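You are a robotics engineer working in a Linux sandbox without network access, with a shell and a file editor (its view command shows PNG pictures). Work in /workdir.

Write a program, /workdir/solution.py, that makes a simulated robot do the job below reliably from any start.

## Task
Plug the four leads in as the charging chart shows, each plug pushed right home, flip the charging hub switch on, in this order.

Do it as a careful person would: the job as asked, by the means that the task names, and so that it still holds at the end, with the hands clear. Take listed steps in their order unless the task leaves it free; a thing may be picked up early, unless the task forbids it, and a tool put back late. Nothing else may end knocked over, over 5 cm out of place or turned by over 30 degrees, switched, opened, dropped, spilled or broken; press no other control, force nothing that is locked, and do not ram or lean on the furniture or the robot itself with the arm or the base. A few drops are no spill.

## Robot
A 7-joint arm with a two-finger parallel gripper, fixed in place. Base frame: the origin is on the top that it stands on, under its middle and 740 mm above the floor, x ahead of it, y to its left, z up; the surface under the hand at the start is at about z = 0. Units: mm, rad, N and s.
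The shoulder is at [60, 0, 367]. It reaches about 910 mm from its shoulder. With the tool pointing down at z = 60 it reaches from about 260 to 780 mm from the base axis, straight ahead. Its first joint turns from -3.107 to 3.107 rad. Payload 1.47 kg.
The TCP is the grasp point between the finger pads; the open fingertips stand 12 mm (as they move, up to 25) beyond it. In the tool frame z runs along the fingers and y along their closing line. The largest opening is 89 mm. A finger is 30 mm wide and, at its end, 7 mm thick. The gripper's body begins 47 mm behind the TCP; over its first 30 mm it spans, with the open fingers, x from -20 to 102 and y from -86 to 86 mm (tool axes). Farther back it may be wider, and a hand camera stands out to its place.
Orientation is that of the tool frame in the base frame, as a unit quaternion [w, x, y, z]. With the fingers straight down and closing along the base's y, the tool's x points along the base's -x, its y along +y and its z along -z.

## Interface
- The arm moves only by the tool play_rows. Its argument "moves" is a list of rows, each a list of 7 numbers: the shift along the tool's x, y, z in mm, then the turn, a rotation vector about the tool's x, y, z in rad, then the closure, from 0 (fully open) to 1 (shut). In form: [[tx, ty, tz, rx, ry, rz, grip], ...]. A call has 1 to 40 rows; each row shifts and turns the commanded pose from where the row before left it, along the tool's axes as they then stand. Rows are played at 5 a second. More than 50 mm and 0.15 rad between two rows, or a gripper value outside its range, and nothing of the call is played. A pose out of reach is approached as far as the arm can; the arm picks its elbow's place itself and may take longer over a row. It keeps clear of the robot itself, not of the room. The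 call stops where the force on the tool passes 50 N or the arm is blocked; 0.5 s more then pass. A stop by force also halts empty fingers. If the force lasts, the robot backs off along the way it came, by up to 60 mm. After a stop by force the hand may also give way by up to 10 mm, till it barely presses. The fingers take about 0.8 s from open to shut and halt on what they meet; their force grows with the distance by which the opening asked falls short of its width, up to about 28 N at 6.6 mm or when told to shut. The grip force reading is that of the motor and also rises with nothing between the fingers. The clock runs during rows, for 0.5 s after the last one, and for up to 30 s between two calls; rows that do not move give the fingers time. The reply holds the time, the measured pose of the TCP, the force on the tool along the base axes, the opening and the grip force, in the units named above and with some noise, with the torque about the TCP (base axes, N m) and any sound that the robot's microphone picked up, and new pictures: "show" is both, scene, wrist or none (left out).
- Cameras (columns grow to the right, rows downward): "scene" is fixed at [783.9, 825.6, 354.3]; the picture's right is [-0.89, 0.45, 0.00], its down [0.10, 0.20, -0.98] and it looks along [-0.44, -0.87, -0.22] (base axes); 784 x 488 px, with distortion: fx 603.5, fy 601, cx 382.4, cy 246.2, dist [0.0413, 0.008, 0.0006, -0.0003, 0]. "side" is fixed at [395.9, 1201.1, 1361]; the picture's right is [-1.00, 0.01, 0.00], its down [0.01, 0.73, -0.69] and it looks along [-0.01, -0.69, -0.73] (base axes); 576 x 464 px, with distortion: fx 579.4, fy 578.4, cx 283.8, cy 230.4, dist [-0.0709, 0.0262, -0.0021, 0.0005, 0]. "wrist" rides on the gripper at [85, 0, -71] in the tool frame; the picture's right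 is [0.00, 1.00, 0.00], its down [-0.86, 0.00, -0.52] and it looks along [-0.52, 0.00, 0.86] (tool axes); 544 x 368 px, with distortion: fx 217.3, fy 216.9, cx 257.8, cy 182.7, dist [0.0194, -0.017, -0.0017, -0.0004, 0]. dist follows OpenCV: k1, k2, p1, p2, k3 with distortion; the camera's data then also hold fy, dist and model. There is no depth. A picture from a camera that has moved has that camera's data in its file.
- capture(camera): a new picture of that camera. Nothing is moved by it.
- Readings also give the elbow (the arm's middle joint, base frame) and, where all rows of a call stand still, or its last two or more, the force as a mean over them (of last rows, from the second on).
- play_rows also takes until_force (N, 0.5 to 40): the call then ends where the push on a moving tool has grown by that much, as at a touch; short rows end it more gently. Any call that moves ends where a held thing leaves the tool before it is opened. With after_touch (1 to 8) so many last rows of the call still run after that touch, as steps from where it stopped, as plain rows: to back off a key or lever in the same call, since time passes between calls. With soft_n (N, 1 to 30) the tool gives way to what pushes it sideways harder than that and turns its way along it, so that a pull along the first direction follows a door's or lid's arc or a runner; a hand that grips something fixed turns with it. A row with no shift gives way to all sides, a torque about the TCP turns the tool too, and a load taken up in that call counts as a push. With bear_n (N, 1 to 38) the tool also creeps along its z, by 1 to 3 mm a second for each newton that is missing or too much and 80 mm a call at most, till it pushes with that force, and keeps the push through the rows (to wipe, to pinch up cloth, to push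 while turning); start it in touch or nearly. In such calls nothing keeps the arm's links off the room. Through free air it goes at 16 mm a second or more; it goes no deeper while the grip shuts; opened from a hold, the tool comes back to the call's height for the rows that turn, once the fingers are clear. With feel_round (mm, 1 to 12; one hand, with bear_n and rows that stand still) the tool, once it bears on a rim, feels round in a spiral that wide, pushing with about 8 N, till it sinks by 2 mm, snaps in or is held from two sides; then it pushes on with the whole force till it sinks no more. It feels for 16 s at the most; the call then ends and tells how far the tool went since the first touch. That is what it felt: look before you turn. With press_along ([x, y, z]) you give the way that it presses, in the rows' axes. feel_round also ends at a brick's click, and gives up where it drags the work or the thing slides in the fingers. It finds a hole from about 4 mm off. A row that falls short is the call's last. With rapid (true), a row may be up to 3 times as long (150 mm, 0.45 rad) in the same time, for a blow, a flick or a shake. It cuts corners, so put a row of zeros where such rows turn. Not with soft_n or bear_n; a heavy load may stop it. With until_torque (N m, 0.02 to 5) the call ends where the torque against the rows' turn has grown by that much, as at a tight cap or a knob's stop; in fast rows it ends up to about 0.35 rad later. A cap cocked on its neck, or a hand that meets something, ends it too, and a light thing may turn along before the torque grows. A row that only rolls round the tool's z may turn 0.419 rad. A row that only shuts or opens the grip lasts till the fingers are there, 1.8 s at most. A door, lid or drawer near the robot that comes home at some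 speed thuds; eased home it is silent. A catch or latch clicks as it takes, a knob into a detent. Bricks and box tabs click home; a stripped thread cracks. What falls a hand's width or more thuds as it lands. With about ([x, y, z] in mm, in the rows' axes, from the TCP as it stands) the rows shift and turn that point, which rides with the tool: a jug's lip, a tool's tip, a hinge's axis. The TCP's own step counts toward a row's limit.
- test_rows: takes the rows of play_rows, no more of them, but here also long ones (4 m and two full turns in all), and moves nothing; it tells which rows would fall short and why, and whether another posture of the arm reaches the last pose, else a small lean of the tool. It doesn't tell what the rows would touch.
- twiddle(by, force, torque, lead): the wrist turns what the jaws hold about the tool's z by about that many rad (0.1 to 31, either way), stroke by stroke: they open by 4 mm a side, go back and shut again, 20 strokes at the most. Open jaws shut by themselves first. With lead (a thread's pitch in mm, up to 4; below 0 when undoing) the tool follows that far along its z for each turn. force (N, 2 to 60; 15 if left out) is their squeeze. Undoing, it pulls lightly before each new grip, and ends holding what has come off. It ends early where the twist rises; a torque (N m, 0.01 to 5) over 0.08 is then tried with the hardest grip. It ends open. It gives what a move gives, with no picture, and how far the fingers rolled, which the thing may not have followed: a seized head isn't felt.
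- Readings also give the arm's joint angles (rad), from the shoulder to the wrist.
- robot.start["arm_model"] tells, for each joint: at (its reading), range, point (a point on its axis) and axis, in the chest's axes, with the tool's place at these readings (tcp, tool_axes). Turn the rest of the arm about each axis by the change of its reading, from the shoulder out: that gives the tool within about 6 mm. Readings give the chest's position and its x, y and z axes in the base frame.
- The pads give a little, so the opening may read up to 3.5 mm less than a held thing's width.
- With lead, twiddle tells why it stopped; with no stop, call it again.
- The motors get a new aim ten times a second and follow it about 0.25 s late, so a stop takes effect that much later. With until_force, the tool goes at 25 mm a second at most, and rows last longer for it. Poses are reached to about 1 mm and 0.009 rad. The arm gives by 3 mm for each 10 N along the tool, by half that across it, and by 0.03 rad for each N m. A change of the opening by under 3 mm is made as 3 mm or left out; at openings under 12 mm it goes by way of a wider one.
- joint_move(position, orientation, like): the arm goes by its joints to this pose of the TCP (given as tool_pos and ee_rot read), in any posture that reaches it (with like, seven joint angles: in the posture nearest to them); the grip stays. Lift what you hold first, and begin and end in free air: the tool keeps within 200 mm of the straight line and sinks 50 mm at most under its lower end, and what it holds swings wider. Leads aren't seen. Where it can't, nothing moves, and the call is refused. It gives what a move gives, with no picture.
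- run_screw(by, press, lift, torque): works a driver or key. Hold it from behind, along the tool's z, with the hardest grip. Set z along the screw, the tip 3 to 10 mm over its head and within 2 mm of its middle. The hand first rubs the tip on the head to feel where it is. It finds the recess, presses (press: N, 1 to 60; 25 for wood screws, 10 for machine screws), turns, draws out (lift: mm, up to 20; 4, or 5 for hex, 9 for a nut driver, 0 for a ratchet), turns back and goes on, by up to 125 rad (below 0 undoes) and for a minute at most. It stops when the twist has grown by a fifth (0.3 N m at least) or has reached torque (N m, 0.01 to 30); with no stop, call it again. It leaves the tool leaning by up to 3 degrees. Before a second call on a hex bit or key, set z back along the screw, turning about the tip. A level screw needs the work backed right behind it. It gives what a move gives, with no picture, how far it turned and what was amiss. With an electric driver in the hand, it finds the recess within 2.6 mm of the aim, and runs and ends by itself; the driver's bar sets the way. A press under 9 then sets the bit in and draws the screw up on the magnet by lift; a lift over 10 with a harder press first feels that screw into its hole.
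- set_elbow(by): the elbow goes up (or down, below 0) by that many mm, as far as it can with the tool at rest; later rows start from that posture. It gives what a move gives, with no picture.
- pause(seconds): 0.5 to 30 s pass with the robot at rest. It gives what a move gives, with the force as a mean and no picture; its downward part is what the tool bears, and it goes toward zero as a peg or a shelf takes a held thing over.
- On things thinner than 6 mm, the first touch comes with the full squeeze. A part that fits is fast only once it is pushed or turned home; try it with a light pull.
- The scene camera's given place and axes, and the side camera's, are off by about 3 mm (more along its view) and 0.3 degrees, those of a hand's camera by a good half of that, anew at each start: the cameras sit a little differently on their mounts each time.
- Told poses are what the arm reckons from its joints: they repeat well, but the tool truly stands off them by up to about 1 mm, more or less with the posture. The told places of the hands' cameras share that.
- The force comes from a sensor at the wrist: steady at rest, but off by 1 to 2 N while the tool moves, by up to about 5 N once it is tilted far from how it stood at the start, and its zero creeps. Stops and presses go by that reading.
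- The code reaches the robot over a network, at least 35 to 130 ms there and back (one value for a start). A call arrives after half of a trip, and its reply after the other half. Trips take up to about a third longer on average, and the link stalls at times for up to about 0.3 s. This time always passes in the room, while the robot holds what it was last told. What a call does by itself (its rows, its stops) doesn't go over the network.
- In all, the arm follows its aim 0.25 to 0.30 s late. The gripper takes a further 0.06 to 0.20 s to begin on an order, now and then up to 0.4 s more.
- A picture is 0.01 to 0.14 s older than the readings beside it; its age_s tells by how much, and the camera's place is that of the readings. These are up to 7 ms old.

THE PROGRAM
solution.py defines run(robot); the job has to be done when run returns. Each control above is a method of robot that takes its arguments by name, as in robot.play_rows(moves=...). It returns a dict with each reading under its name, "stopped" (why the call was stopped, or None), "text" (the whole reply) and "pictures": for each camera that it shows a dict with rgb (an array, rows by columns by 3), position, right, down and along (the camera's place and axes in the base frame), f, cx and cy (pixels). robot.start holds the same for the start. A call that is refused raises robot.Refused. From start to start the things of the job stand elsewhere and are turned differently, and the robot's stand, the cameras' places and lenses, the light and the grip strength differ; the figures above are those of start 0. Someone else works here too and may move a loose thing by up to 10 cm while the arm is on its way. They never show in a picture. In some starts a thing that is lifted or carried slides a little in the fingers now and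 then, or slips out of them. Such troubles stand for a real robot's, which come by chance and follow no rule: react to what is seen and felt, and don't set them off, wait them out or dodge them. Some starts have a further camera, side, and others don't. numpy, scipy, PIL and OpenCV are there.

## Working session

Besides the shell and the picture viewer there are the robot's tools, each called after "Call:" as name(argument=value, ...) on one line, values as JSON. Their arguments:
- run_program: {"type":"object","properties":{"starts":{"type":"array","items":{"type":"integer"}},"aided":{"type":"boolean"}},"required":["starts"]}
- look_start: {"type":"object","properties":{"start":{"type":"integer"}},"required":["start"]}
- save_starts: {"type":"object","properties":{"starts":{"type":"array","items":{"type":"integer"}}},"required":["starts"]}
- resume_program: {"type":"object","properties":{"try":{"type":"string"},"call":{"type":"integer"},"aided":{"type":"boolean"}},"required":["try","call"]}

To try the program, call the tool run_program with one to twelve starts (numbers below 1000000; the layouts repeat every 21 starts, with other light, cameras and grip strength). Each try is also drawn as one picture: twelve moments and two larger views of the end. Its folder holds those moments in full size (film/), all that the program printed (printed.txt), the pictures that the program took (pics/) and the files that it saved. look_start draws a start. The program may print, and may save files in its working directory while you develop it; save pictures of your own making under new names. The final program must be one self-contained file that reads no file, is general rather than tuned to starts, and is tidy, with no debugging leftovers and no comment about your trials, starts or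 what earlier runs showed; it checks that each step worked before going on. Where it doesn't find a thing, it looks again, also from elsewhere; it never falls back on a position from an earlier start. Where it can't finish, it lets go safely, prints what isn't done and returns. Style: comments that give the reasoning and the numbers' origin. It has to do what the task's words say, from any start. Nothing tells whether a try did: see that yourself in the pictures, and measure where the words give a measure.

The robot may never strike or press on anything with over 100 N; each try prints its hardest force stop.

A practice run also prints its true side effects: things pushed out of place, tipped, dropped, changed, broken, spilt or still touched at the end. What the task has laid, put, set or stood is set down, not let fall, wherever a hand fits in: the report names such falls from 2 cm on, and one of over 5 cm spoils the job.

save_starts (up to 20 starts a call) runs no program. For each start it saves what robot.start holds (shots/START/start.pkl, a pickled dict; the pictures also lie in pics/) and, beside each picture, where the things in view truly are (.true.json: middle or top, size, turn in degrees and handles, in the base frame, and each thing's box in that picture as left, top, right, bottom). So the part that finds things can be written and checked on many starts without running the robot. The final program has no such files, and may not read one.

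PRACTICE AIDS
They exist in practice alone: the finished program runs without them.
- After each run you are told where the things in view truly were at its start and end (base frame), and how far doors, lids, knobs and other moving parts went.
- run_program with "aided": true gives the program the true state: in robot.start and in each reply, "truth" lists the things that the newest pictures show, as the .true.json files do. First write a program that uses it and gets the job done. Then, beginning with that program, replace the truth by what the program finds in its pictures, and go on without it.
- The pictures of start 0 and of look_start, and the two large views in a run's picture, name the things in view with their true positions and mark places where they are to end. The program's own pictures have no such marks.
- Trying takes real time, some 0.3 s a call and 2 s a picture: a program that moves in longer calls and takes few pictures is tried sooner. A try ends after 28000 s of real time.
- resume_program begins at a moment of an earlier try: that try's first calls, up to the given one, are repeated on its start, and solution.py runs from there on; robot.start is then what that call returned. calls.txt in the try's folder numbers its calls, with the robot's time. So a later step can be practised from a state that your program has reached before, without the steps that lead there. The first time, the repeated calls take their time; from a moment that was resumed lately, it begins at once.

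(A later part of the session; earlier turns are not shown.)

```bash
cd /workdir; ls; cat src/h_work.py
```

```text
__pycache__
ask.py
build.sh
c1.py
cg.sh
dev_job.py
dev_rec.py
dev_res.py
dl.py
e40.py
e41.py
e42.py
e43.py
e44.py
ed.py
en.py
k1.py
k2.py
kin.py
lib0.py
lp.pkl
m1.py
m2.py
m3.py
m33.py
m36.py
m4.py
m5.py
m6.py
m7.py
mkres.py
mont.py
mv.py
p1.py
p10.py
p11.py
p12.py
p13.py
p2.py
p3.py
p4.py
p5.py
p6.py
p7.py
p8.py
p9.py
pics
q1.py
q2.py
q3.py
q4.py
q5.py
q6.py
q7.py
q8.py
runs
seg.sh
sh.py
sh2.py
sh3.py
shots
showlog.py
solution.py
solution_033.py
solution_036.py
src
src_012
src_017
src_020
src_021
src_030
src_032
src_033
src_036
st1.py
st2.py
st3.py
st4.py
start0
sum.sh
sv.py
t1.py
t2.py
t3.py
t4.py
t_ask.py
t_fc.py
t_lp.py
t_os.py
unused.py
v
v1.py
x1.py
x10.py
x11.py
x2.py
x3.py
x4.py
x5.py
x6.py
x7.py
x8.py
x9.py


# ---------------------------------------------------------------- the job

ATTEMPTS = 60           # for all plugs together; each needs one, and one more for each time that it is laid out
LEAD_REACH = 370.0      # a plug can lie this far from its lead's other socket: 440 of cable, less the bends
PULL_LIMIT = 4.5        # a carry stops at this pull; a plug may come out of its socket from 5 N on
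FLAT = 0.6              # a plug that lies flat is gripped to within this of its width; a turn of 5 degrees adds as much
EMPTY = 0.8             # shut on nothing the fingers read 0.4 at most; on a cable, which they squash, 1.2 or more
GRIP_PUSH = 19.0        # pushed harder than about 27 N, a plug slides in the fingers
FULL_PUSH = 41.0        # plugs need up to 35 N and some for friction; the robot stops by itself at 50
SAG = 0.7               # a held plug hangs about this much lower than reckoned
ROLLS = (0.0, 0.25, 0.45, 0.6, 0.75)    # of the hand about a plug's axis, where it cannot reach upright
# Where to try, left and up, when the tip meets the face: a honeycomb, as a socket takes a tip from 1.3 off.
SEARCH = ((0, 0), (0, 2), (0, -2), (-1.8, 1), (1.8, 1), (-1.8, -1), (1.8, -1),
          (0, 4), (-1.8, 3), (1.8, 3), (0, -4), (-1.8, -3), (1.8, -3))


class Job(Worker):

    # ---- taking and laying down

    def can_take(self, grasp):
        return (self.clearance([grasp.raised(0), grasp.raised(HOVER / 2)], grasp.opening) > 2
                and self.clearance([grasp.raised(HOVER)], grasp.opening) > 8
                and self.arm.kinematics.posture(*grasp.raised(HOVER)) is not None)

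    def lower_fingers(self, grasp, stand_off):
        """Lowers the open fingers till they feel the table; they may end that much above it."""
        arm = self.arm
        arm.opening = grasp.opening
        arm.move([grasp.raised(HOVER), grasp.raised(45)])
        arm.move([grasp.raised(18)], until_force=3)
        self.settle(grasp.raised(16))
        arm.touch_down(21)
        felt = arm.place[2] - grasp.place[2] + grasp.table + 0.7        # the arm gives by that much at the touch
        self.log("touch", (arm.place - grasp.place) @ frame(grasp.yaw), arm.force, arm.stopped)
        if abs(felt - self.table) < 2:
            self.touches.append(felt)
        elif felt - self.table > stand_off:
            arm.move([grasp.raised(HOVER)])
            raise Trouble("a finger landed on something")
        arm.shift(0.7 * UP)

    def shut_flat(self, grasp, high):
        """Shuts the fingers that much above the table and presses the plug down flat. Gives the tool's pose."""
        arm = self.arm
        place, axes = arm.place, arm.axes
        floor = place[2]
        if high:
            arm.shift(high * UP)
        arm.grip(0.0)
        self.log("gap", arm.gap, high)
        # The pads hold a plug as it lay, even by its corners, until it slides between them: at about 27 N.
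        for force in (24, 34) if high and arm.gap > grasp.width - 2 else ():
            arm.shift(-(arm.place[2] - floor + 18) * UP, step=0.7, until_force=force)
            arm.shift(6 * UP)
            arm.touch_down(9)
            self.log("pressed", arm.gap, force, arm.place[2] - floor)
            place = np.r_[place[:2], arm.place[2] + 0.5]
            if arm.place[2] < floor + 1.5:
                break
        return place, axes

    def grip_sides(self, grasp, high):
        """Gets a plug flat between the pads and gives the tool's pose; None, with open fingers, if it won't lie so."""
        arm = self.arm
        self.lower_fingers(grasp, 2.5)
        low, pose = (arm.place, arm.aim_axes), self.shut_flat(grasp, high)
        for _ in range(3):
            over = arm.gap - grasp.width
            if over < FLAT:
                break
            arm.grip(grasp.opening)
            arm.move([low], step=2, until_force=4)
            # Held by its corners: each mm too much is about 2.5 that one edge stands up; 2 more are left to press.
            pose = self.shut_flat(grasp, min(2.5 * over + 2, 7.0))
        if abs(arm.gap - grasp.width) < FLAT:
            return pose
        arm.move([low], step=2, until_force=2.5)
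        self.let_go(grasp.opening + 2)
        return None

    def let_go(self, opening):
        self.arm.grip(opening)
        self.arm.shift(-22 * self.arm.axes[:, 2])
        self.rise(45)

    def lower_and_let_go(self, rise=0.7):
        self.arm.touch_down(self.arm.place[2] - self.table)
        self.arm.shift(rise * UP)
        self.let_go(self.arm.gap + 9)

    def lift(self, grasp, plug, view):
        """Lifts what is held; from under a lead it is first drawn out backward."""
        front = np.linalg.norm(plug.place[:2] - grasp.point[:2]) + plug.shape.tip
        ahead = plane_grid(np.r_[plug.at(plug.shape.tip)[:2], self.table + 8], -heading(plug.yaw),
                           heading(plug.yaw + np.pi / 2), np.arange(-2, min(max(front - 10, 16), 36)), np.arange(-13, 14))
        away = (grasp.place + 6 * UP - (min(front, 45) + 12) * heading(plug.yaw), grasp.axes)
        if (view.sample(view.leads, ahead) * plug.beside(view, ahead)).sum() > 20 and self.clearance([away]) > 3:
            self.log("draw out")
            self.arm.move([away], until_force=PULL_LIMIT)
        return self.arm.shift((grasp.place[2] + CARRY - 5 - self.arm.aim[2]) * UP, until_force=PULL_LIMIT)

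    def anchor(self, socket):
        """The socket that holds the other end of this socket's lead; None while that end is loose."""
        return next((s for s in self.station.sockets if s.colour == socket.colour and s.filled and s is not socket), None)

    def open_places(self, socket, plug, pivot, by_cable, least, overview):
        """Shifts and spins of the hand, best first, that bring a plug to free table with its cable straight behind it.

        Pushed back into its own cable a plug ends up tilted, so it is drawn away from a pivot on that cable.
        By the cable, the fingers hold the pivot itself and the plug is dragged along behind."""
        station, anchor = self.station, self.anchor(socket)
        clutter = overview.leads - 0.6 * overview.layers[plug.colour] + 0.15 * (1 - overview.free)
        options = []
        for reach, way in itertools.product(least + np.array([0, 25, 50, 85, 130, 190, 260]), np.arange(16) * np.pi / 8):
            shift = reach * heading(way)
            line = (plug.middle - pivot.point + (-shift if by_cable else shift)) * [1, 1, 0]
            yaw = pivot.yaw + wrap(yaw_of(line) - pivot.yaw)
            if by_cable:
                middle, spin = pivot.point + shift + pivot.run * unit(line), yaw - pivot.yaw
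                slack, taut = 2 * (pivot.run + least - np.linalg.norm(line)), (pivot.point + shift, pivot.run)
            else:
                middle, spin = plug.middle + shift, yaw - plug.yaw
                slack, taut = pivot.run + 10 - np.linalg.norm(line), (middle, 0)
            around = level_grid(np.r_[middle[:2], self.table + 2], yaw, np.arange(-36, 29, 2), np.arange(-26, 27, 2))
            (left, out, _), radius = station.local(middle), np.linalg.norm(middle[:2])
            limits = [80 - out, out - 320, 330 - radius, radius - 700]
            if anchor:      # on its own socket's side of the anchor, the cable need not cross itself again
                start, end = station.local(anchor.place)[0], station.local(socket.place)[0]
                limits += [np.linalg.norm(taut[0] - anchor.place) + taut[1] - LEAD_REACH,
                           0.1 * (30 - np.sign(end - start) * (left - start))]
            cost = (4 * overview.sample(clutter, around).sum() + 5 * np.maximum(limits, 0).sum()
                    + 2 * max(slack, 0) + 0.2 * reach + 12 * abs(spin) + 100 * by_cable * max(abs(spin) - 1.2, 0)
                    + 150 * max(0.0, 1.0 - abs(wrap(yaw - yaw_of(middle) - 1.6))))  # the last joint's range ends there
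            most = 1.6 if by_cable else 2.8
            next_grasp = Grasp(middle - 6 * heading(yaw), yaw, plug.shape.width, 3.0, self.table)
            options.append((cost, shift, np.clip(spin, -most, most), next_grasp))
        return [option[1:] for option in sorted(options, key=lambda option: option[0])]

    def lay_down(self, socket, plug, pivot, by_cable, least, overview, roll=0.0):
        """Carries what is held to a place where the plug can be taken well, rolls it if asked, and lets go."""
        arm = self.arm
        tips = arm.aim + (finger_reach(arm.gap) - 8) * arm.aim_axes[:, 2]
        for shift, spin, next_grasp in self.open_places(socket, plug, pivot, by_cable, least, overview)[:50]:
            rolled = turn(spin * UP) @ turn(roll * heading(plug.yaw))
            over = tips + shift + rolled @ (arm.aim - tips)
            down = over - (tips[2] - self.table - 8 - 14 * abs(roll)) * UP
            # Coming down on a slope takes up the cable that was lifted, which would else arch behind the plug.
            slope = (0 if by_cable else 30) * heading(plug.yaw + spin)
            poses = [(place, rolled @ arm.aim_axes) for place in (over - slope, down + 12 * UP, down)]
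            if (self.clearance(along_path((arm.aim, arm.aim_axes), poses)[1:]) > 2 and self.can_take(next_grasp)
                    and arm.reaches(poses)):
                self.log("lay down", self.station.axes @ shift, spin, roll, pivot.run)
                arm.move(poses[:2], until_force=PULL_LIMIT)
                break
        else:   #D
            self.log("no place", arm.joints, arm.why[:300])
        self.lower_and_let_go(0.7 + 4 * abs(roll))
        socket.balks = 0

    def take_anyhow(self, socket, plug, spots):
        """Shuts the fingers on the best of these (spot, cost) that they fit at; gives the grasp and its spot."""
        tilts = ((0, 0), (0.2, 0), (-0.2, 0), (0.4, 0), (-0.4, 0), (0, 0.2), (0, -0.2))
        options, barred = [], []
        for (spot, cost), spare, flip, (lean, roll) in itertools.product(spots, (5, 3), (0, np.pi), tilts):
            if roll and (spot.run or spare > 3):        # rolled fingers don't get low enough for a cable
                continue
            low_corner = -25 * lean * heading(spot.yaw + flip)      # leaning fingers pinch with that corner only
            width = CABLE if spot.run else plug.width
            grasp = Grasp(spot.point - low_corner, spot.yaw + flip, width, spare, self.table, lean, roll)
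            cost += grasp.litter(spot.view, plug) + flip + 5 - spare + 15 * abs(lean) + 30 * abs(roll)
            cost += 15 * sum(np.linalg.norm(grasp.point - tried) < 12 for tried in socket.tried)
            options.append((cost, grasp, spot))
        for cost, grasp, spot in sorted(options, key=lambda option: option[0]):
            if len(barred) > 4 or any(grasp.is_like(other) for other in barred) or not self.can_take(grasp):
                continue
            self.log("lay out", cost, round(grasp.width), np.linalg.norm(grasp.point - plug.place))
            socket.tried.append(grasp.point)
            self.arm.opening = grasp.opening
            try:
                self.travel(*grasp.raised(HOVER))
            except Trouble:
                barred.append(grasp)
                continue
            self.lower_fingers(grasp, 7.0)
            self.arm.grip(0.0)
            self.log("gap", self.arm.gap)
            if self.holding():
                return grasp, spot
            self.let_go(grasp.opening)
            raise Trouble("the fingers caught nothing")
        raise Trouble("the hand does not fit at the plug")

    def draw_from_under(self, socket, plug, under, views):
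        """Takes the cable beyond the lead that it runs under, and pulls till the plug has come through."""
        cable = follow_cable([under.view, *views], plug, self.table, under.run + 130)
        _, spot = self.take_anyhow(socket, plug, [(spot, 0.2 * spot.run) for spot in cable if spot.run > under.run + 20])
        self.arm.shift((CARRY - 5) * UP, until_force=PULL_LIMIT)
        # The plug trails from the crossing, and the lead on top of it is dragged along for a while.
        self.lay_down(socket, plug.moved(under.point - plug.middle), spot, True, 70.0, views[-1])

    def bend_anew(self, anchor):
        """Lifts a plug that is held on edge over its lead's seated end, till the cable is just taut, and brings it back.

        A cable keeps a bend and lies with it flat. The new bend is in the plug's flat, so the plug lies flat too."""
        arm, station = self.arm, self.station
        start, foot = (arm.aim, arm.aim_axes), anchor.place - (BODY + 15) * station.inward
        ways = [unit(UP + 0.27 * heading(station.yaw + np.pi + aside)) for aside in (0, -0.7, 0.7, -1.3, 1.3)]
        for way, spin in itertools.product(sorted(ways, key=lambda way: way @ (foot - arm.aim)), (0, 0.7, -0.7)):
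            poses = [(foot + length * way, turn(spin * UP) @ start[1]) for length in (280, 480)]
            if self.clearance(along_path(start, poses)) > 5 and arm.reaches(poses):
                if arm.move(poses[:1], until_force=PULL_LIMIT):
                    arm.move(poses[1:], until_force=3)
                    self.log("CAGE", arm.force, np.linalg.norm(arm.place - foot))
                    arm.move(poses[:1], until_force=PULL_LIMIT)
                arm.move([start], until_force=PULL_LIMIT)
                return

    def lay_out(self, socket, plug, view, overview):
        """Takes a plug that lies badly wherever the fingers fit, by its body or its cable, and lays it in the open."""
        cable = follow_cable([view, overview], plug, self.table, 260)
        spots = [(Spot(plug.at(-back), plug.yaw, 0, view), 0.3 * abs(back - HOLD_AT)) for back in (HOLD_AT, 4, 12, 27)]
        spots += [(spot, 6 + 0.15 * spot.run + 40 * bool(plug.roll)) for spot in cable[1:]]
        if socket.balks > 1:    # buried or misread: dragged by any free part of its cable, it comes out of the heap
            spots += [(spot, 10 + 0.1 * spot.run) for spot in open_stretches(view, plug, self.table)]
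        grasp, spot = self.take_anyhow(socket, plug, spots)
        start, gap, roll = self.arm.aim, self.arm.gap, 0.0
        rolled = not spot.run and not plug.shape.round and 8 < gap and abs(gap - plug.shape.width) > FLAT
        if rolled:
< truncated lines 337-464 >
....arm, self.station
        behind = socket.place + self.table * UP - (socket.shape.tip + BODY + 5 + FINGER_HALF) * station.inward
        arm.grip(socket.shape.width + 9)
        for roll, lean in itertools.product(self.rolls(socket.place, ROLLS), (0.06, LEAN, -0.08)):
            axes = tool_frame(station.yaw, lean, roll)
            place = behind - (finger_reach(0) - 7.5) * axes[:, 2]
            if np.linalg.norm(place - arm.place) > 55:
                try:
                    self.travel(place + 55 * UP, axes)
                except Trouble:
                    continue
            if arm.reaches([(place - 3 * station.inward, axes), (place + 40 * station.inward, axes)]):
                break
        else:
            raise Trouble("no room behind the plug")
        self.log("behind", roll, lean)
        arm.move([(place, axes)], until_force=6)
        self.settle((place, axes))
        arm.grip(7.0)       # the strain relief is 7 thick at the body
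        if arm.gap > 9.5:
            raise Trouble("the fingers did not get behind the plug")
        arm.sounds = ""
        self.push(FULL_PUSH, 1.5, lambda push: station.local(arm.place)[1] < BODY + FINGER_HALF - 6)
        arm.shift(-2 * station.inward)

    def check_hold(self, held):
        """Makes sure that the plug sits in the fingers as it did; gives the picture."""
        arm = self.arm
        for again in range(3):
            if again:       # what lies behind the plug may have misled the last picture
                step = 8 * UP - 30 * self.station.inward
                is_clear = self.clearance([(arm.aim + step, arm.aim_axes)]) > 4
                arm.shift(step if is_clear else 10 * UP, until_force=PULL_LIMIT)
            view = self.look()
            slide = held.slide(view)
            self.log("slide", slide, arm.gap)
            # A plug that sits well shows its ends within 4 pixels of these offsets, whatever the light.
            if np.abs(slide - [-0.7, -1.3]).max() < 5 and arm.gap > held.shape.width - 3:
                return view
        raise Trouble("the plug has slipped")

    def pick_up(self, socket, plug, view):
        """Takes a plug for plugging in; None if it does not lie well for that."""
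        arm = self.arm
        grasps = [Grasp(plug.at(-HOLD_AT), plug.yaw, plug.shape.width, spare, self.table) for spare in (5.0, 3.0)]
        litter = [grasp.litter(view, plug) for grasp in grasps]
        self.log("litter", np.array(litter))
        grasp = grasps[1] if litter[0] > litter[1] + 3 else grasps[0]
        bearable = 25 if socket.tumbles else 10     # a plug that lies cornerwise shows beyond its outline
        if min(litter) > bearable or plug.misfit > 0.3 or plug.roll or not self.can_take(grasp):
            return None
        arm.opening = grasp.opening
        try:
            self.travel(*grasp.raised(HOVER), may_flip=socket.is_near)
        except Trouble:
            return None
        again = plug.fitted([self.look()])
        self.log("hover", again)
        if again.misfit > 0.4 or np.linalg.norm(again.middle - plug.middle) > 12:
            raise Trouble("the plug has been moved")
        # The slanting view shifts a raised plug along its length, so that comes from the view from above.
        rise = (again.place - plug.place) @ heading(plug.yaw)
        if rise > 4:
            return None
        high = bool(plug.dip) * (plug.at(-HOLD_AT)[2] - self.table - plug.shape.height / 2 + 1)
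        plug = again.moved(-rise * heading(plug.yaw)).resting(self.table, 0.0)
        for lean in (LEAN, LEAST_LEAN):
            grasp = Grasp(plug.at(-HOLD_AT), plug.yaw, plug.shape.width, grasp.spare, self.table, lean)
            with contextlib.suppress(Trouble):      # the lean is fixed by the grasp, so the way is planned before it
                self.route(socket, Held(plug, grasp.place, grasp.axes), grasp.raised(CARRY - 5))
                break
        else:
            return None
        pose = self.grip_sides(grasp, high)
        if pose is None:
            return None
        self.lift(grasp, plug, view)
        return Held(plug, *pose)

    def plug_in(self, socket, plug, overview):
        arm = self.arm
        plug, view = self.examine(socket, plug)
        # While the lead's other end is loose, that end comes through by itself from under what lies farther off.
        under = socket.drawn < 3 and self.underpass(plug, view, overview, 330 if self.anchor(socket) else 130)
        if under:
            self.log("under", under.run, self.station.local(under.point))
            socket.drawn += 1
            return self.draw_from_under(socket, plug, under, [view, overview])
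        held = None if socket.balks % 3 == 2 else self.pick_up(socket, plug, view)     # twice in vain: lay it elsewhere
        if held is None:
            socket.failures += 1
            return self.lay_out(socket, plug, view, overview)
        self.held = held    #D
        try:
            self.check_hold(held)
            lifted = arm.aim, arm.aim_axes
            poses, roll, out = self.route(socket, held, lifted)
            if not arm.move(poses, until_force=PULL_LIMIT):
                self.log(arm.stopped, arm.force)
                raise Trouble("the lead is caught")
            view = self.check_hold(held)
            # Seen between the fingers the socket's side offset is exact; its height is better known from the table.
            seen = spot_socket(view, self.station, socket, 4.5)
            aside = 0.0 if seen is None else np.clip((seen - socket.place) @ self.station.left, -2.5, 2.5)
            self.log("seen", None if seen is None else self.station.axes @ (seen - socket.place))
            socket.place = socket.place + aside * self.station.left
            self.enter(socket, held, roll, out)
        except Trouble:
            self.put_back(socket, held, overview)
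            raise
        socket.filled, socket.pushes = True, 0
        back = arm.place - 1.5 * self.station.inward
        socket.way = [lifted, *poses[:-1], (back + 25 * UP, arm.aim_axes), (back, arm.aim_axes)]
        self.finish(socket, arm.heard("snap"))
        if not socket.home:
            self.finish(socket)
        if not socket.home and socket.jams < 3:
            self.take_out(socket, held, overview)

    def finish(self, socket, snapped=False):
        """Pushes a plug that sticks in its socket right home, unless it has snapped in already, and leaves it."""
        try:
            if not snapped:
                socket.pushes += 1
                self.push_from_behind(socket)
            # One that three times takes the full push without a sound is taken to be home, if the last look agrees.
            socket.home = self.arm.heard("snap") or socket.pushes > 2
            self.log("finish", socket.name, socket.home)
        finally:
            self.let_go(socket.shape.width + 9)
            self.arm.sounds = ""

    def take_again(self, socket, spare):
        """Shuts the fingers on a plug in its socket. They come the way that it came, which the arm is known to manage."""
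        arm = self.arm
        self.travel(*socket.way[0], may_flip=socket.is_near)
        arm.grip(socket.shape.width + 2 * spare)
        if not arm.move(socket.way[1:], until_force=PULL_LIMIT):
            self.let_go(arm.opening)
            raise Trouble("the fingers did not get round the plug")
        arm.grip(0.0)

    def square_up(self, socket):
        """Straightens a plug that sits askew between the pads, and presses it against its seat once more."""
        socket.squarings += 1
        self.take_again(socket, 10.0)
        self.push(12.0, 0.0, lambda push: False)
        self.let_go(socket.shape.width + 9)

    def take_out(self, socket, held, overview):
        """Draws a plug that has jammed short of home out again, and lays it down to be taken afresh."""
        arm = self.arm
        socket.jams += 1
        self.take_again(socket, 4.5)
        arm.shift(-(socket.shape.tip + 12) * self.station.inward, step=2)
        self.log("taken out", arm.gap, arm.sounds)
        socket.filled = not self.holding()      # where it sits fast, it slides out of the fingers
        self.put_back(socket, held, overview)

    # ---- the whole job

    def check(self, sockets):
        """Looks down on plugs that should be in, and notes those that are out or not right home."""
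        for group in ([s for s in sockets if s in self.station.ports],
                      [s for s in sockets if self.station.local(s.place)[0] > HUB_HALF],
                      [s for s in sockets if self.station.local(s.place)[0] < -HUB_HALF]):
            if not group:
                continue
            left = self.station.local(np.mean([s.place for s in group], 0))[0]
            views = (self.look_at_row(left - back * np.sign(left), out, up, 0.0)
                     for back, out, up in ((0, 125, 200), (60, 130, 220), (120, 140, 260)))
            outs = {}
            for view in filter(None, views):
                outs.update({socket: self.stands_out(socket, view) for socket in group})
                group = [socket for socket in group if outs[socket] is None or outs[socket] > 3.5]
                if not group:
                    break
            for socket, out in outs.items():
                if socket in group:
                    socket.filled, socket.home = out is not None, False

    def next_plug(self, last):
        """Goes lead by lead, those next to the row first, since later cables pass over them.

        The hub's end goes first: that is the shorter way, and it doesn't take a cable across itself."""
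        sockets = self.station.sockets
        begun = [s for s in sockets if not s.filled and s.failures < 5 and last and s.colour == last.colour]
        found = self.survey(lambda sure: bool(begun) and sure.issuperset(begun))
        if not found:
            raise Trouble("no loose plug is in sight")

        def cost(socket):
            plug, view = found[socket]
            litter = Grasp(plug.at(-HOLD_AT), plug.yaw, plug.shape.width, 3.0, self.table).litter(view, plug)
            row = plane_grid(self.station.at(0, -8, HUB_TOP), self.station.left, self.station.inward,
                             np.arange(-380, 380, 2.0), np.arange(0, 8, 2.0))
            draped = (view.sample(view.layers[socket.colour], row) > 0.8).sum() > 3
            lead = [found[s][0] for s in found if s.colour == socket.colour]
            ahead = [self.station.axes @ (other.middle - socket.place) for other in lead if other is not plug]
            buries = any(abs(left) < 45 and out < 130 for left, out, _ in ahead)    # its cable would cover the other plug
            return (0.5 * min(litter, 100) + 100 * plug.misfit + 30 * max(socket.failures - 4, 0) - 100 * draped
                    - 200 * (socket in begun) - 30 * (socket in self.station.ports) + 60 * buries
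                    + 0.6 * np.mean([self.station.local(other.middle)[1] for other in lead]))

        socket = min(found, key=cost)
        self.log("next", socket.name, {s.name[-7:]: round(cost(s)) for s in found})
        return socket, *found[socket]

    def holding(self):
        return self.arm.opening == 0 and self.arm.gap > EMPTY

    def plug_all(self):
        """True once all eight plugs have snapped home and are seen to be so."""
        sockets, last = self.station.sockets, None
        self.arm.grip(WIDE.width + 10)
        for _ in range(ATTEMPTS):
            socket = None
            try:
                if self.arm.heard("pop") or all(s.home for s in sockets):
                    self.arm.sounds = ""
                    self.check([s for s in sockets if s.filled])
                short = [s for s in sockets if s.filled and not s.home and s.pushes < 6]
                askew = [s for s in sockets if s.home and s.askew and s.squarings < 2]
                if short:
                    self.check(short[:1])
                    if short[0].filled:
                        self.finish(short[0])
                elif not all(s.filled for s in sockets):
                    socket, plug, overview = self.next_plug(last)
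                    last = socket
                    self.plug_in(socket, plug, overview)
                elif askew:
                    self.square_up(askew[0])
                else:
                    break
            except (*MISHAPS, self.arm.robot.Refused):
                self.log("TROUBLE", __import__("traceback").format_exc())
                if socket:
                    socket.failures += 1
                    socket.balks += 1
                if self.holding():
                    self.lower_and_let_go()
        return all(s.home for s in sockets)

    def rocker_shown(self):
        """How many pixels of the red rocker the camera sees."""
        view = self.look()
        tint = chroma(cv2.GaussianBlur(view.rgb, (0, 0), 0.7), self.white)
        red = (np.abs(np.angle(tint)) < 0.25) & (np.abs(tint) > 0.45)
        corners = np.array(list(itertools.product((-14, 14), (-18, 18), (-8, 4)))) + SWITCH_AT
        shown = inside(view.pixel(corners @ self.station.axes + self.station.origin), np.argwhere(red)[:, ::-1]) > 0
        self.log("rocker", shown.sum())
        return shown.sum()

    def switch_on(self):
        """Presses the rocker's raised near end down with the edge of the shut fingers; True once it stays down."""
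        arm = self.arm
        arm.grip(0.0)
        axes = tool_frame(self.station.yaw, 0.4)
        place = self.station.at(*SWITCH_AT + [0, 9, 1 + self.table]) - axes @ [FINGER_HALF, 0, finger_reach(0)]
        clear = place + 60 * UP - 40 * self.station.inward, axes
        self.travel(*clear)
        off = self.rocker_shown()
        for out in (0, 2, -1.5, 3.5):       # pressing this end again can never switch it off
            arm.move([(place + 15 * UP, axes)])
            self.settle((place + 5 * UP - out * self.station.inward, axes))
            arm.sounds, rest = "", arm.force[2]
            arm.shift(-10 * UP, step=0.5, until_force=1.5)
            touch = arm.place[2]
            for _ in range(24):
                push, sunk = arm.force[2] - rest, touch - arm.place[2]
                self.log("switch", self.station.axes @ (arm.place - place), arm.force, arm.sounds)
                # Its end sinks by 3 and clicks on the way; it may need 35 N. At its stop the push grows again.
                if push > 40 or (push > 8 and sunk > 1.5 and arm.heard("click")):
                    break
                arm.shift(-1.2 * UP)
            arm.move([(place + 15 * UP, axes), clear])
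            if self.rocker_shown() > 1.15 * off:   # tipped toward the camera, it shows 30 % more
                return True
        return False

    def withdraw(self):
        """Sets down what is held and takes the hand clear of everything."""
        if self.holding():
            self.lower_and_let_go()
        if self.arm.place[2] < 200:
            self.rise(200 - self.arm.place[2])
```

```bash
cd /workdir; ls runs/036_start117; cat m36.py
```

```text
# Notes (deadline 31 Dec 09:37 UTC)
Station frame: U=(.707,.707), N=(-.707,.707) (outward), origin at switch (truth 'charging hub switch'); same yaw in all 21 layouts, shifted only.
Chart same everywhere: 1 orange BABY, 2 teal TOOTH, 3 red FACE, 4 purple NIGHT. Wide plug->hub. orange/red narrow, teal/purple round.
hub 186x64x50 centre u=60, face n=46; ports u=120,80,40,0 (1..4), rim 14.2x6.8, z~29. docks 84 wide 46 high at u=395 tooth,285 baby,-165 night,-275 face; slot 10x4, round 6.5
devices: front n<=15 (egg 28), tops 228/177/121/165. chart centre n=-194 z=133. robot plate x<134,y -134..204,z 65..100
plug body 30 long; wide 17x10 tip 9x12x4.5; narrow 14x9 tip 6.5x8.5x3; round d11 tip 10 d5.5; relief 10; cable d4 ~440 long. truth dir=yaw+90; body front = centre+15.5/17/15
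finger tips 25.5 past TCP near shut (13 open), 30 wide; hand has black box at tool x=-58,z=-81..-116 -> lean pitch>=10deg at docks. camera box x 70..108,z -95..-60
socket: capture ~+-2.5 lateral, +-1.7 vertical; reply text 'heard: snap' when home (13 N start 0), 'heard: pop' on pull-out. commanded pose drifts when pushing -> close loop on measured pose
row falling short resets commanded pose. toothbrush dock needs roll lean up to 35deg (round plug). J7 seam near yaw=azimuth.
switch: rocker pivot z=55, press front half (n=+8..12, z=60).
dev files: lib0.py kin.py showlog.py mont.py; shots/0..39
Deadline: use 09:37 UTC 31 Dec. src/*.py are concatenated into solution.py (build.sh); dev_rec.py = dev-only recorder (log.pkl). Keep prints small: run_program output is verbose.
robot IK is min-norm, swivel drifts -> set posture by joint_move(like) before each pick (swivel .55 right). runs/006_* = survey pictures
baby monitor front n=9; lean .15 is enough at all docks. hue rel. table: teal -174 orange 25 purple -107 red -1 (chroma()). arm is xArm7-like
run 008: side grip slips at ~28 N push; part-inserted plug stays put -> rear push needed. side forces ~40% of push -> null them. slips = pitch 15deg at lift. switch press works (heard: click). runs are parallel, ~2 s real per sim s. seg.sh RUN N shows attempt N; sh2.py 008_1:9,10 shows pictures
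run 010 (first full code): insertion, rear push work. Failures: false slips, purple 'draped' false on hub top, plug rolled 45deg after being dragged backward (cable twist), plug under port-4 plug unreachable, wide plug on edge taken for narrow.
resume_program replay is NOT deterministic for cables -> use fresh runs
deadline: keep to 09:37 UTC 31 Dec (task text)
calls.txt
film
film.png
pics
printed.txt
solution.py
import numpy as np
U=np.array([.70711,.70711]);N=np.array([-.70711,.70711])
D={112:[(557,-76),(599,53),(571,25),(542,-5),(514,-33),(713,169),(792,247),(319,-225),(397,-149)],
113:[(592.5,-41),(634,88),(606,60),(577,31),(548,3),(749,205),(828,282),(354,-190),(433,-114)],
114:[(522,30),(564,159),(535,130),(506,101),(477,73),(679,276),(757,353),(283,-120),(362,-44)],
115:[(557,-5.5),(599,123),(570,95),(542,66),(514,38),(714,240),(793,317),(319,-155),(397,-79)],
116:[(486.5,-5.5),(528,123),(500,95),(471,66),(443,38),(643,240),(722,317),(248,-155),(326,-79)],
117:[(522,100.5),(563,229),(535,201),(505,172),(478,144),(679,346),(755,426),(283,-49),(362,27)],
118:[(557,-76),(598,53),(570,24),(542,-4),(512,-33),(714,170),(793,246),(318,-226),(397,-149)],
119:[(522,-111.5),(563,17),(535,-11),(506,-40),(477,-68),(679,135),(757,211),(283,-261),(361,-184)],
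120:[(522,-41),(563,88),(535,59),(506,31),(478,3),(679,205),(757,282),(283,-190),(362,-114)],
122:[(522,-41),(563,88),(535,60),(506,31),(478,3),(679,205),(757,281),(283,-191),(361,-113)],
125:[(486.5,65),(528,194),(500,166),(471,137),(443,109),(644,311),(722,388),(248,-85),(327,-7)],
131:[(486.5,136),(528,265),(500,236),(470,208),(443,179),(643,382),(721,459),(247,-14),(326,63)]}
nom=np.array([15.8]*4+[16.9,15.6,16.9,15.6])
for s,v in D.items():
    v=np.array(v,float); d=v[1:]-v[0]
    print(s,'beyond usual',(d@N-46-nom).round(1))
```

```bash
cd /workdir; sed -n 235,372p src/h_work.py
```

```text
        self.lift(grasp, plug, view)
        if rolled and socket.tumbles > 3 and not roll and gap < plug.shape.width and self.anchor(socket):
            self.bend_anew(self.anchor(socket))
        moved = (self.arm.aim - start) * [1, 1, 0]
        by_cable = spot.run > 80        # a shorter end of cable carries its plug stiffly
        run = spot.run + (190 if rolled else 100)
        if by_cable:
            pivot = spot._replace(point=spot.point + moved)
        else:
            last = min(cable or [Spot(plug.middle, plug.yaw, 0, view)], key=lambda spot: abs(spot.run - run))
            lost = max(spot.run + 70 - last.run, 0)     # out of sight, the cable is taken to go straight on
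            pivot = Spot(last.point - lost * heading(last.yaw), last.yaw, last.run + lost, view)
        self.lay_down(socket, plug.moved(moved), pivot, by_cable, 90.0 if rolled else 45.0, overview, roll)

    def put_back(self, socket, held, overview):
        """Lays a held plug on free table, to be taken afresh."""
        arm = self.arm
        if arm.gap < 3:
            return self.let_go(held.shape.width + 9)
        arm.shift((self.table + CARRY - held.front(arm)[2]) * UP, until_force=PULL_LIMIT)
        plug = held.plug(arm)
        upright = held.tool_pose(plug.place, frame(plug.yaw))
        for out in (0, 60, 120, 180):       # a hand that is rolled to reach far has to come nearer first
            pose = upright[0] - out * unit(plug.place * [1, 1, 0]), upright[1]
            if self.clearance([pose]) > 2 and arm.reaches([pose]):
                arm.move([pose], until_force=PULL_LIMIT)
                break
        plug = held.plug(arm)
        anchor = self.anchor(socket)
        behind = plug.at(-140) if anchor is None else (plug.at(-140) + anchor.place - 120 * self.station.inward) / 2
        line = (plug.middle - behind) * [1, 1, 0]
        pivot = Spot(behind, plug.yaw + wrap(yaw_of(line) - plug.yaw), np.linalg.norm(line), overview)
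        self.lay_down(socket, plug, pivot, False, 0.0, overview)

    # ---- carrying and pushing home

    def before(self, socket, held, out, left=0.0, up=0.0, roll=0.0):
        """The tool's pose with the plug's tip that far out from its socket."""
        front = socket.place + np.array([left, out + held.shape.tip, up + self.table + SAG]) @ self.station.axes
        return held.tool_pose(front, frame(self.station.yaw, roll))

    def route(self, socket, held, start):
        """A clear way for the arm from the lifted plug to its socket, with the roll and the tip's last distance."""
        short = wrap(self.station.yaw - yaw_of(start[1] @ held.axes[:, 0]))
        # The last joint turns against the yaw; where its range ends, the hand goes round the long way.
        sweeps = sorted((short, short - np.sign(short) * 2 * np.pi),
                        key=lambda sweep: max(abs(self.arm.joints[6] - sweep), 3.0))
        cramped = bool(np.linalg.norm(socket.place[:2]) < 330)  # there the camera comes close to the robot's foot
        rolls = self.rolls(socket.place, ROLLS if held.shape.round else ROLLS[:1])
        detours = [-wide * self.station.inward for wide in (0, 70, 140)] + [90 * self.off_foot(socket.place)] * cramped
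        for sweep, roll, out in itertools.product(sweeps, rolls, (10, 6, 3) if cramped else (10,)):
            over = self.before(socket, held, out if cramped else out + 4, up=CARRY - SOCKET_HEIGHT, roll=roll)
            ends = [over, self.before(socket, held, out, roll=roll)]
            half = turn(sweep / 2 * UP) @ start[1]
            for by in detours:
                poses = [(start[0] + by, start[1]), ((start[0] + over[0]) / 2 + by, half), (over[0] + by, over[1])] + ends
                if self.clearance(along_path(start, poses[:-1]), held.shape.width, held.points()) < 4:
                    continue
                if self.arm.reaches([start] + poses + [self.before(socket, held, -held.shape.tip - 22, roll=roll)]):
                    self.log("route", np.degrees(sweep), roll, out, self.station.axes @ by)
                    return poses, roll, out
        raise Trouble("no way to the socket")

    def settle(self, pose):
        """Moves till the measured pose is the one asked for: pushes leave the robot's aim a little off."""
        arm = self.arm
        arm.move([pose], step=10)
        for _ in range(2):
            miss = pose[0] - arm.place
            if np.linalg.norm(miss) < 0.8:
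                break
            arm.shift(0.7 * miss)

    def push(self, limit, play, give_up):
        """Pushes inward in small steps till the snap or the limit, then eases off; yields to side loads by up to play."""
        arm, inward, rest = self.arm, self.station.inward, self.arm.force
        across = self.station.axes[[0, 2]]
        # The arm gives by 0.3 mm for each newton at 500 from its shoulder, and by the lever's square elsewhere.
        gain = 0.2 * min(np.linalg.norm((arm.place - arm.kinematics.points[1])[:2]) / 500, 1.1) ** 2
        first = arm.place
        arm.shift(22 * inward, step=2, until_force=4)
        for _ in range(22):
            force, stray = arm.force - rest, across @ (arm.place - first)
            push = -force @ inward
            self.log("  push", round(self.station.local(arm.place)[1], 1), self.station.axes @ force, stray, arm.sounds)
            if arm.heard("snap") or push > limit or give_up(push):
                break
            give = np.clip(gain * across @ force, -play - stray, play - stray)
            arm.shift(2.5 * inward + np.clip(give, -1.0, 1.0) @ across)
        arm.move([(arm.place, arm.aim_axes)], step=8)
        for _ in range(8):      # a push that is left over would throw the hand forward as the fingers open
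            if (rest - arm.force) @ inward < 5:
                break
            arm.shift(-4 * inward)

    def enter(self, socket, held, roll, out):
        """Gets the tip into its socket, trying round it where it meets the face, and pushes as the grip allows."""
        arm = self.arm

        def depth():
            return (held.front(arm) - socket.place) @ self.station.inward + held.shape.tip

        def stuck(push):    # a tip that has entered goes on by 2 mm or more as the push grows to 11 N
            depths.append(depth())
            return depths[-1] > held.shape.tip + 3 or (push > 11 and not entered())

        def entered():
            return arm.heard("snap") or depths[-1] > min(depths[0] + 1.3, 2.5)

        for left, up in SEARCH:
            self.settle(self.before(socket, held, min(out, 6), left, up, roll))
            arm.sounds, depths = "", []
            self.log("try", left, up, self.station.local(arm.place)[1] + depth())
            self.push(GRIP_PUSH, 3.0, stuck)
            if entered():
                if not arm.heard("snap"):   # easing off has freed the side loads that jam a plug
                    self.log("caught")
                    self.push(GRIP_PUSH + 3, 3.0, stuck)
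                return
        self.settle(self.before(socket, held, out, roll=roll))
        raise Trouble("the tip did not find its socket")

    def push_from_behind(self, socket):
        """Pushes a plug that sticks in its socket by its shoulders, with the fingers either side of the cable."""
        arm, station = self.arm, self.station
        behind = socket.place + self.table * UP - (socket.shape.tip + BODY + 5 + FINGER_HALF) * station.inward
        arm.grip(socket.shape.width + 9)
        for roll, lean in itertools.product(self.rolls(socket.place, ROLLS), (0.06, LEAN, -0.08)):
            axes = tool_frame(station.yaw, lean, roll)
            place = behind - (finger_reach(0) - 7.5) * axes[:, 2]
            if np.linalg.norm(place - arm.place) > 55:
                try:
                    self.travel(place + 55 * UP, axes)
                except Trouble:
                    continue
            if arm.reaches([(place - 3 * station.inward, axes), (place + 40 * station.inward, axes)]):
                break
        else:
```

```bash
cd /workdir; sed -n 80,215p runs/036_start117/calls.txt | cut -c1-260; ls runs/036_start117/pics | tr '\n' ' ' | cut -c1-3000
```

```text
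80 83.0 s play_rows
81 84.6 s play_rows
82 87.2 s play_rows
83 87.2 s capture
84 87.3 s test_rows
85 87.4 s test_rows
86 87.5 s test_rows
87 87.5 s test_rows
88 87.6 s test_rows
89 87.7 s test_rows
90 87.7 s test_rows
91 99.4 s play_rows
92 99.4 s capture
93 101.3 s play_rows
94 101.3 s capture
95 102.7 s play_rows
96 103.5 s play_rows
97 104.3 s play_rows
98 106.5 s play_rows
99 107.3 s play_rows
100 108.0 s play_rows
101 108.8 s play_rows
102 109.6 s play_rows
103 110.4 s play_rows
104 111.1 s play_rows
105 112.0 s play_rows
106 112.8 s play_rows
107 113.5 s play_rows
108 114.3 s play_rows
109 115.1 s play_rows
110 116.3 s play_rows
111 117.5 s play_rows
112 118.3 s play_rows
113 119.1 s play_rows
114 119.9 s play_rows
115 120.6 s play_rows
116 121.4 s play_rows
117 122.2 s play_rows
118 123.0 s play_rows
119 123.7 s play_rows
120 124.7 s play_rows
121 125.5 s play_rows
122 126.5 s play_rows
123 128.0 s play_rows
124 128.1 s test_rows
125 128.1 s test_rows
126 128.2 s test_rows
127 128.2 s test_rows
128 128.3 s test_rows
129 128.3 s test_rows
130 128.4 s test_rows
131 130.9 s play_rows
132 131.7 s play_rows
133 133.1 s play_rows
134 135.5 s play_rows
135 136.3 s play_rows
136 137.1 s play_rows
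137 137.8 s play_rows
138 138.6 s play_rows
139 139.5 s play_rows
140 140.2 s play_rows
141 141.0 s play_rows
142 141.8 s play_rows
143 142.6 s play_rows
144 143.3 s play_rows
145 144.1 s play_rows
146 144.9 s play_rows
147 145.7 s play_rows
148 146.4 s play_rows
149 147.2 s play_rows
150 148.5 s play_rows
151 149.2 s play_rows
152 150.0 s play_rows
153 150.8 s play_rows
154 151.6 s play_rows
155 152.3 s play_rows
156 153.1 s play_rows
157 154.1 s play_rows
158 155.0 s play_rows
159 156.6 s play_rows
160 157.5 s play_rows
161 158.5 s play_rows
162 159.7 s play_rows
163 161.5 s joint_move
164 161.5 s test_rows
165 164.3 s play_rows
166 165.0 s play_rows
167 166.6 s play_rows
168 169.3 s play_rows
169 170.1 s play_rows
170 170.8 s play_rows
171 171.6 s play_rows
172 172.4 s play_rows
173 173.2 s play_rows
174 173.9 s play_rows
175 174.8 s play_rows
176 175.6 s play_rows
177 176.3 s play_rows
178 177.1 s play_rows
179 177.9 s play_rows
180 178.7 s play_rows
181 179.4 s play_rows
182 180.2 s play_rows
183 181.0 s play_rows
184 182.3 s play_rows
185 183.0 s play_rows
186 183.8 s play_rows
187 184.6 s play_rows
188 185.3 s play_rows
189 186.1 s play_rows
190 187.5 s play_rows
191 188.4 s play_rows
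192 190.0 s play_rows
193 192.3 s play_rows
194 194.0 s play_rows
195 195.7 s play_rows
196 197.7 s joint_move
197 198.8 s play_rows
198 211.7 s play_rows
199 213.3 s play_rows
200 216.1 s play_rows
201 217.6 s play_rows
202 218.6 s play_rows
203 219.5 s play_rows
204 221.4 s joint_move
205 221.4 s capture
206 222.7 s play_rows
207 224.5 s joint_move
208 224.5 s test_rows
209 227.3 s play_rows
210 228.1 s play_rows
211 228.9 s play_rows
212 229.7 s play_rows
213 231.2 s play_rows
214 233.7 s play_rows
215 234.4 s play_rows
000_scene.json 000_scene.png 000_side.json 000_side.png 000_wrist.json 000_wrist.png 001_wrist.json 001_wrist.png 003_wrist.json 003_wrist.png 007_wrist.json 007_wrist.png 010_wrist.json 010_wrist.png 019_wrist.json 019_wrist.png 024_wrist.json 024_wrist.png 026_wrist.json 026_wrist.png 030_wrist.json 030_wrist.png 033_wrist.json 033_wrist.png 035_wrist.json 035_wrist.png 046_wrist.json 046_wrist.png 050_wrist.json 050_wrist.png 070_wrist.json 070_wrist.png 073_wrist.json 073_wrist.png 076_wrist.json 076_wrist.png 078_wrist.json 078_wrist.png 096_wrist.json 096_wrist.png 107_wrist.json 107_wrist.png 109_wrist.json 109_wrist.png 233_wrist.json 233_wrist.png 275_wrist.json 275_wrist.png 278_wrist.json 278_wrist.png 281_wrist.json 281_wrist.png 284_wrist.json 284_wrist.png 286_wrist.json 286_wrist.png 296_wrist.json 296_wrist.png 299_wrist.json 299_wrist.png 315_wrist.json 315_wrist.png 317_wrist.json 317_wrist.png 320_wrist.json 320_wrist.png 323_wrist.json 323_wrist.png 327_wrist.json 327_wrist.png 336_wrist.json 336_wrist.png 340_wrist.json 340_wrist.png 357_wrist.json 357_wrist.png 359_wrist.json 359_wrist.png 362_wrist.json 362_wrist.png 365_wrist.json 365_wrist.png 367_wrist.json 367_wrist.png 378_wrist.json 378_wrist.png 381_wrist.json 381_wrist.png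 398_wrist.json 398_wrist.png 400_wrist.json 400_wrist.png 403_wrist.json 403_wrist.png 422_wrist.json 422_wrist.png 424_wrist.json 424_wrist.png 427_wrist.json 427_wrist.png 430_wrist.json 430_wrist.png 432_wrist.json 432_wrist.png 446_wrist.json 446_wrist.png 449_wrist.json 449_wrist.png 467_wrist.json 467_wrist.png 469_wrist.json 469_wrist.png 472_wrist.json 472_wrist.png 475_wrist.json 475_wrist.png 477_wrist.json 477_wrist.png 487_wrist.json 487_wrist.png 490_wrist.json 490_wrist.png 507_wrist.json 507_wrist.png 509_wrist.json 509_wrist.png 512_wrist.json 512_wrist.png 515_wrist.json 515_wrist.png 517_wrist.json 517_wrist.png 526_wrist.json 526_wrist.png 530_wrist.json 530_wrist.png 560_wrist.json 560_wrist.png 564_wrist.json 564_wrist.png 573_wrist.json 573_wrist.png 577_wrist.json 577_wrist.png 589_wrist.json 589_wrist.png 
```

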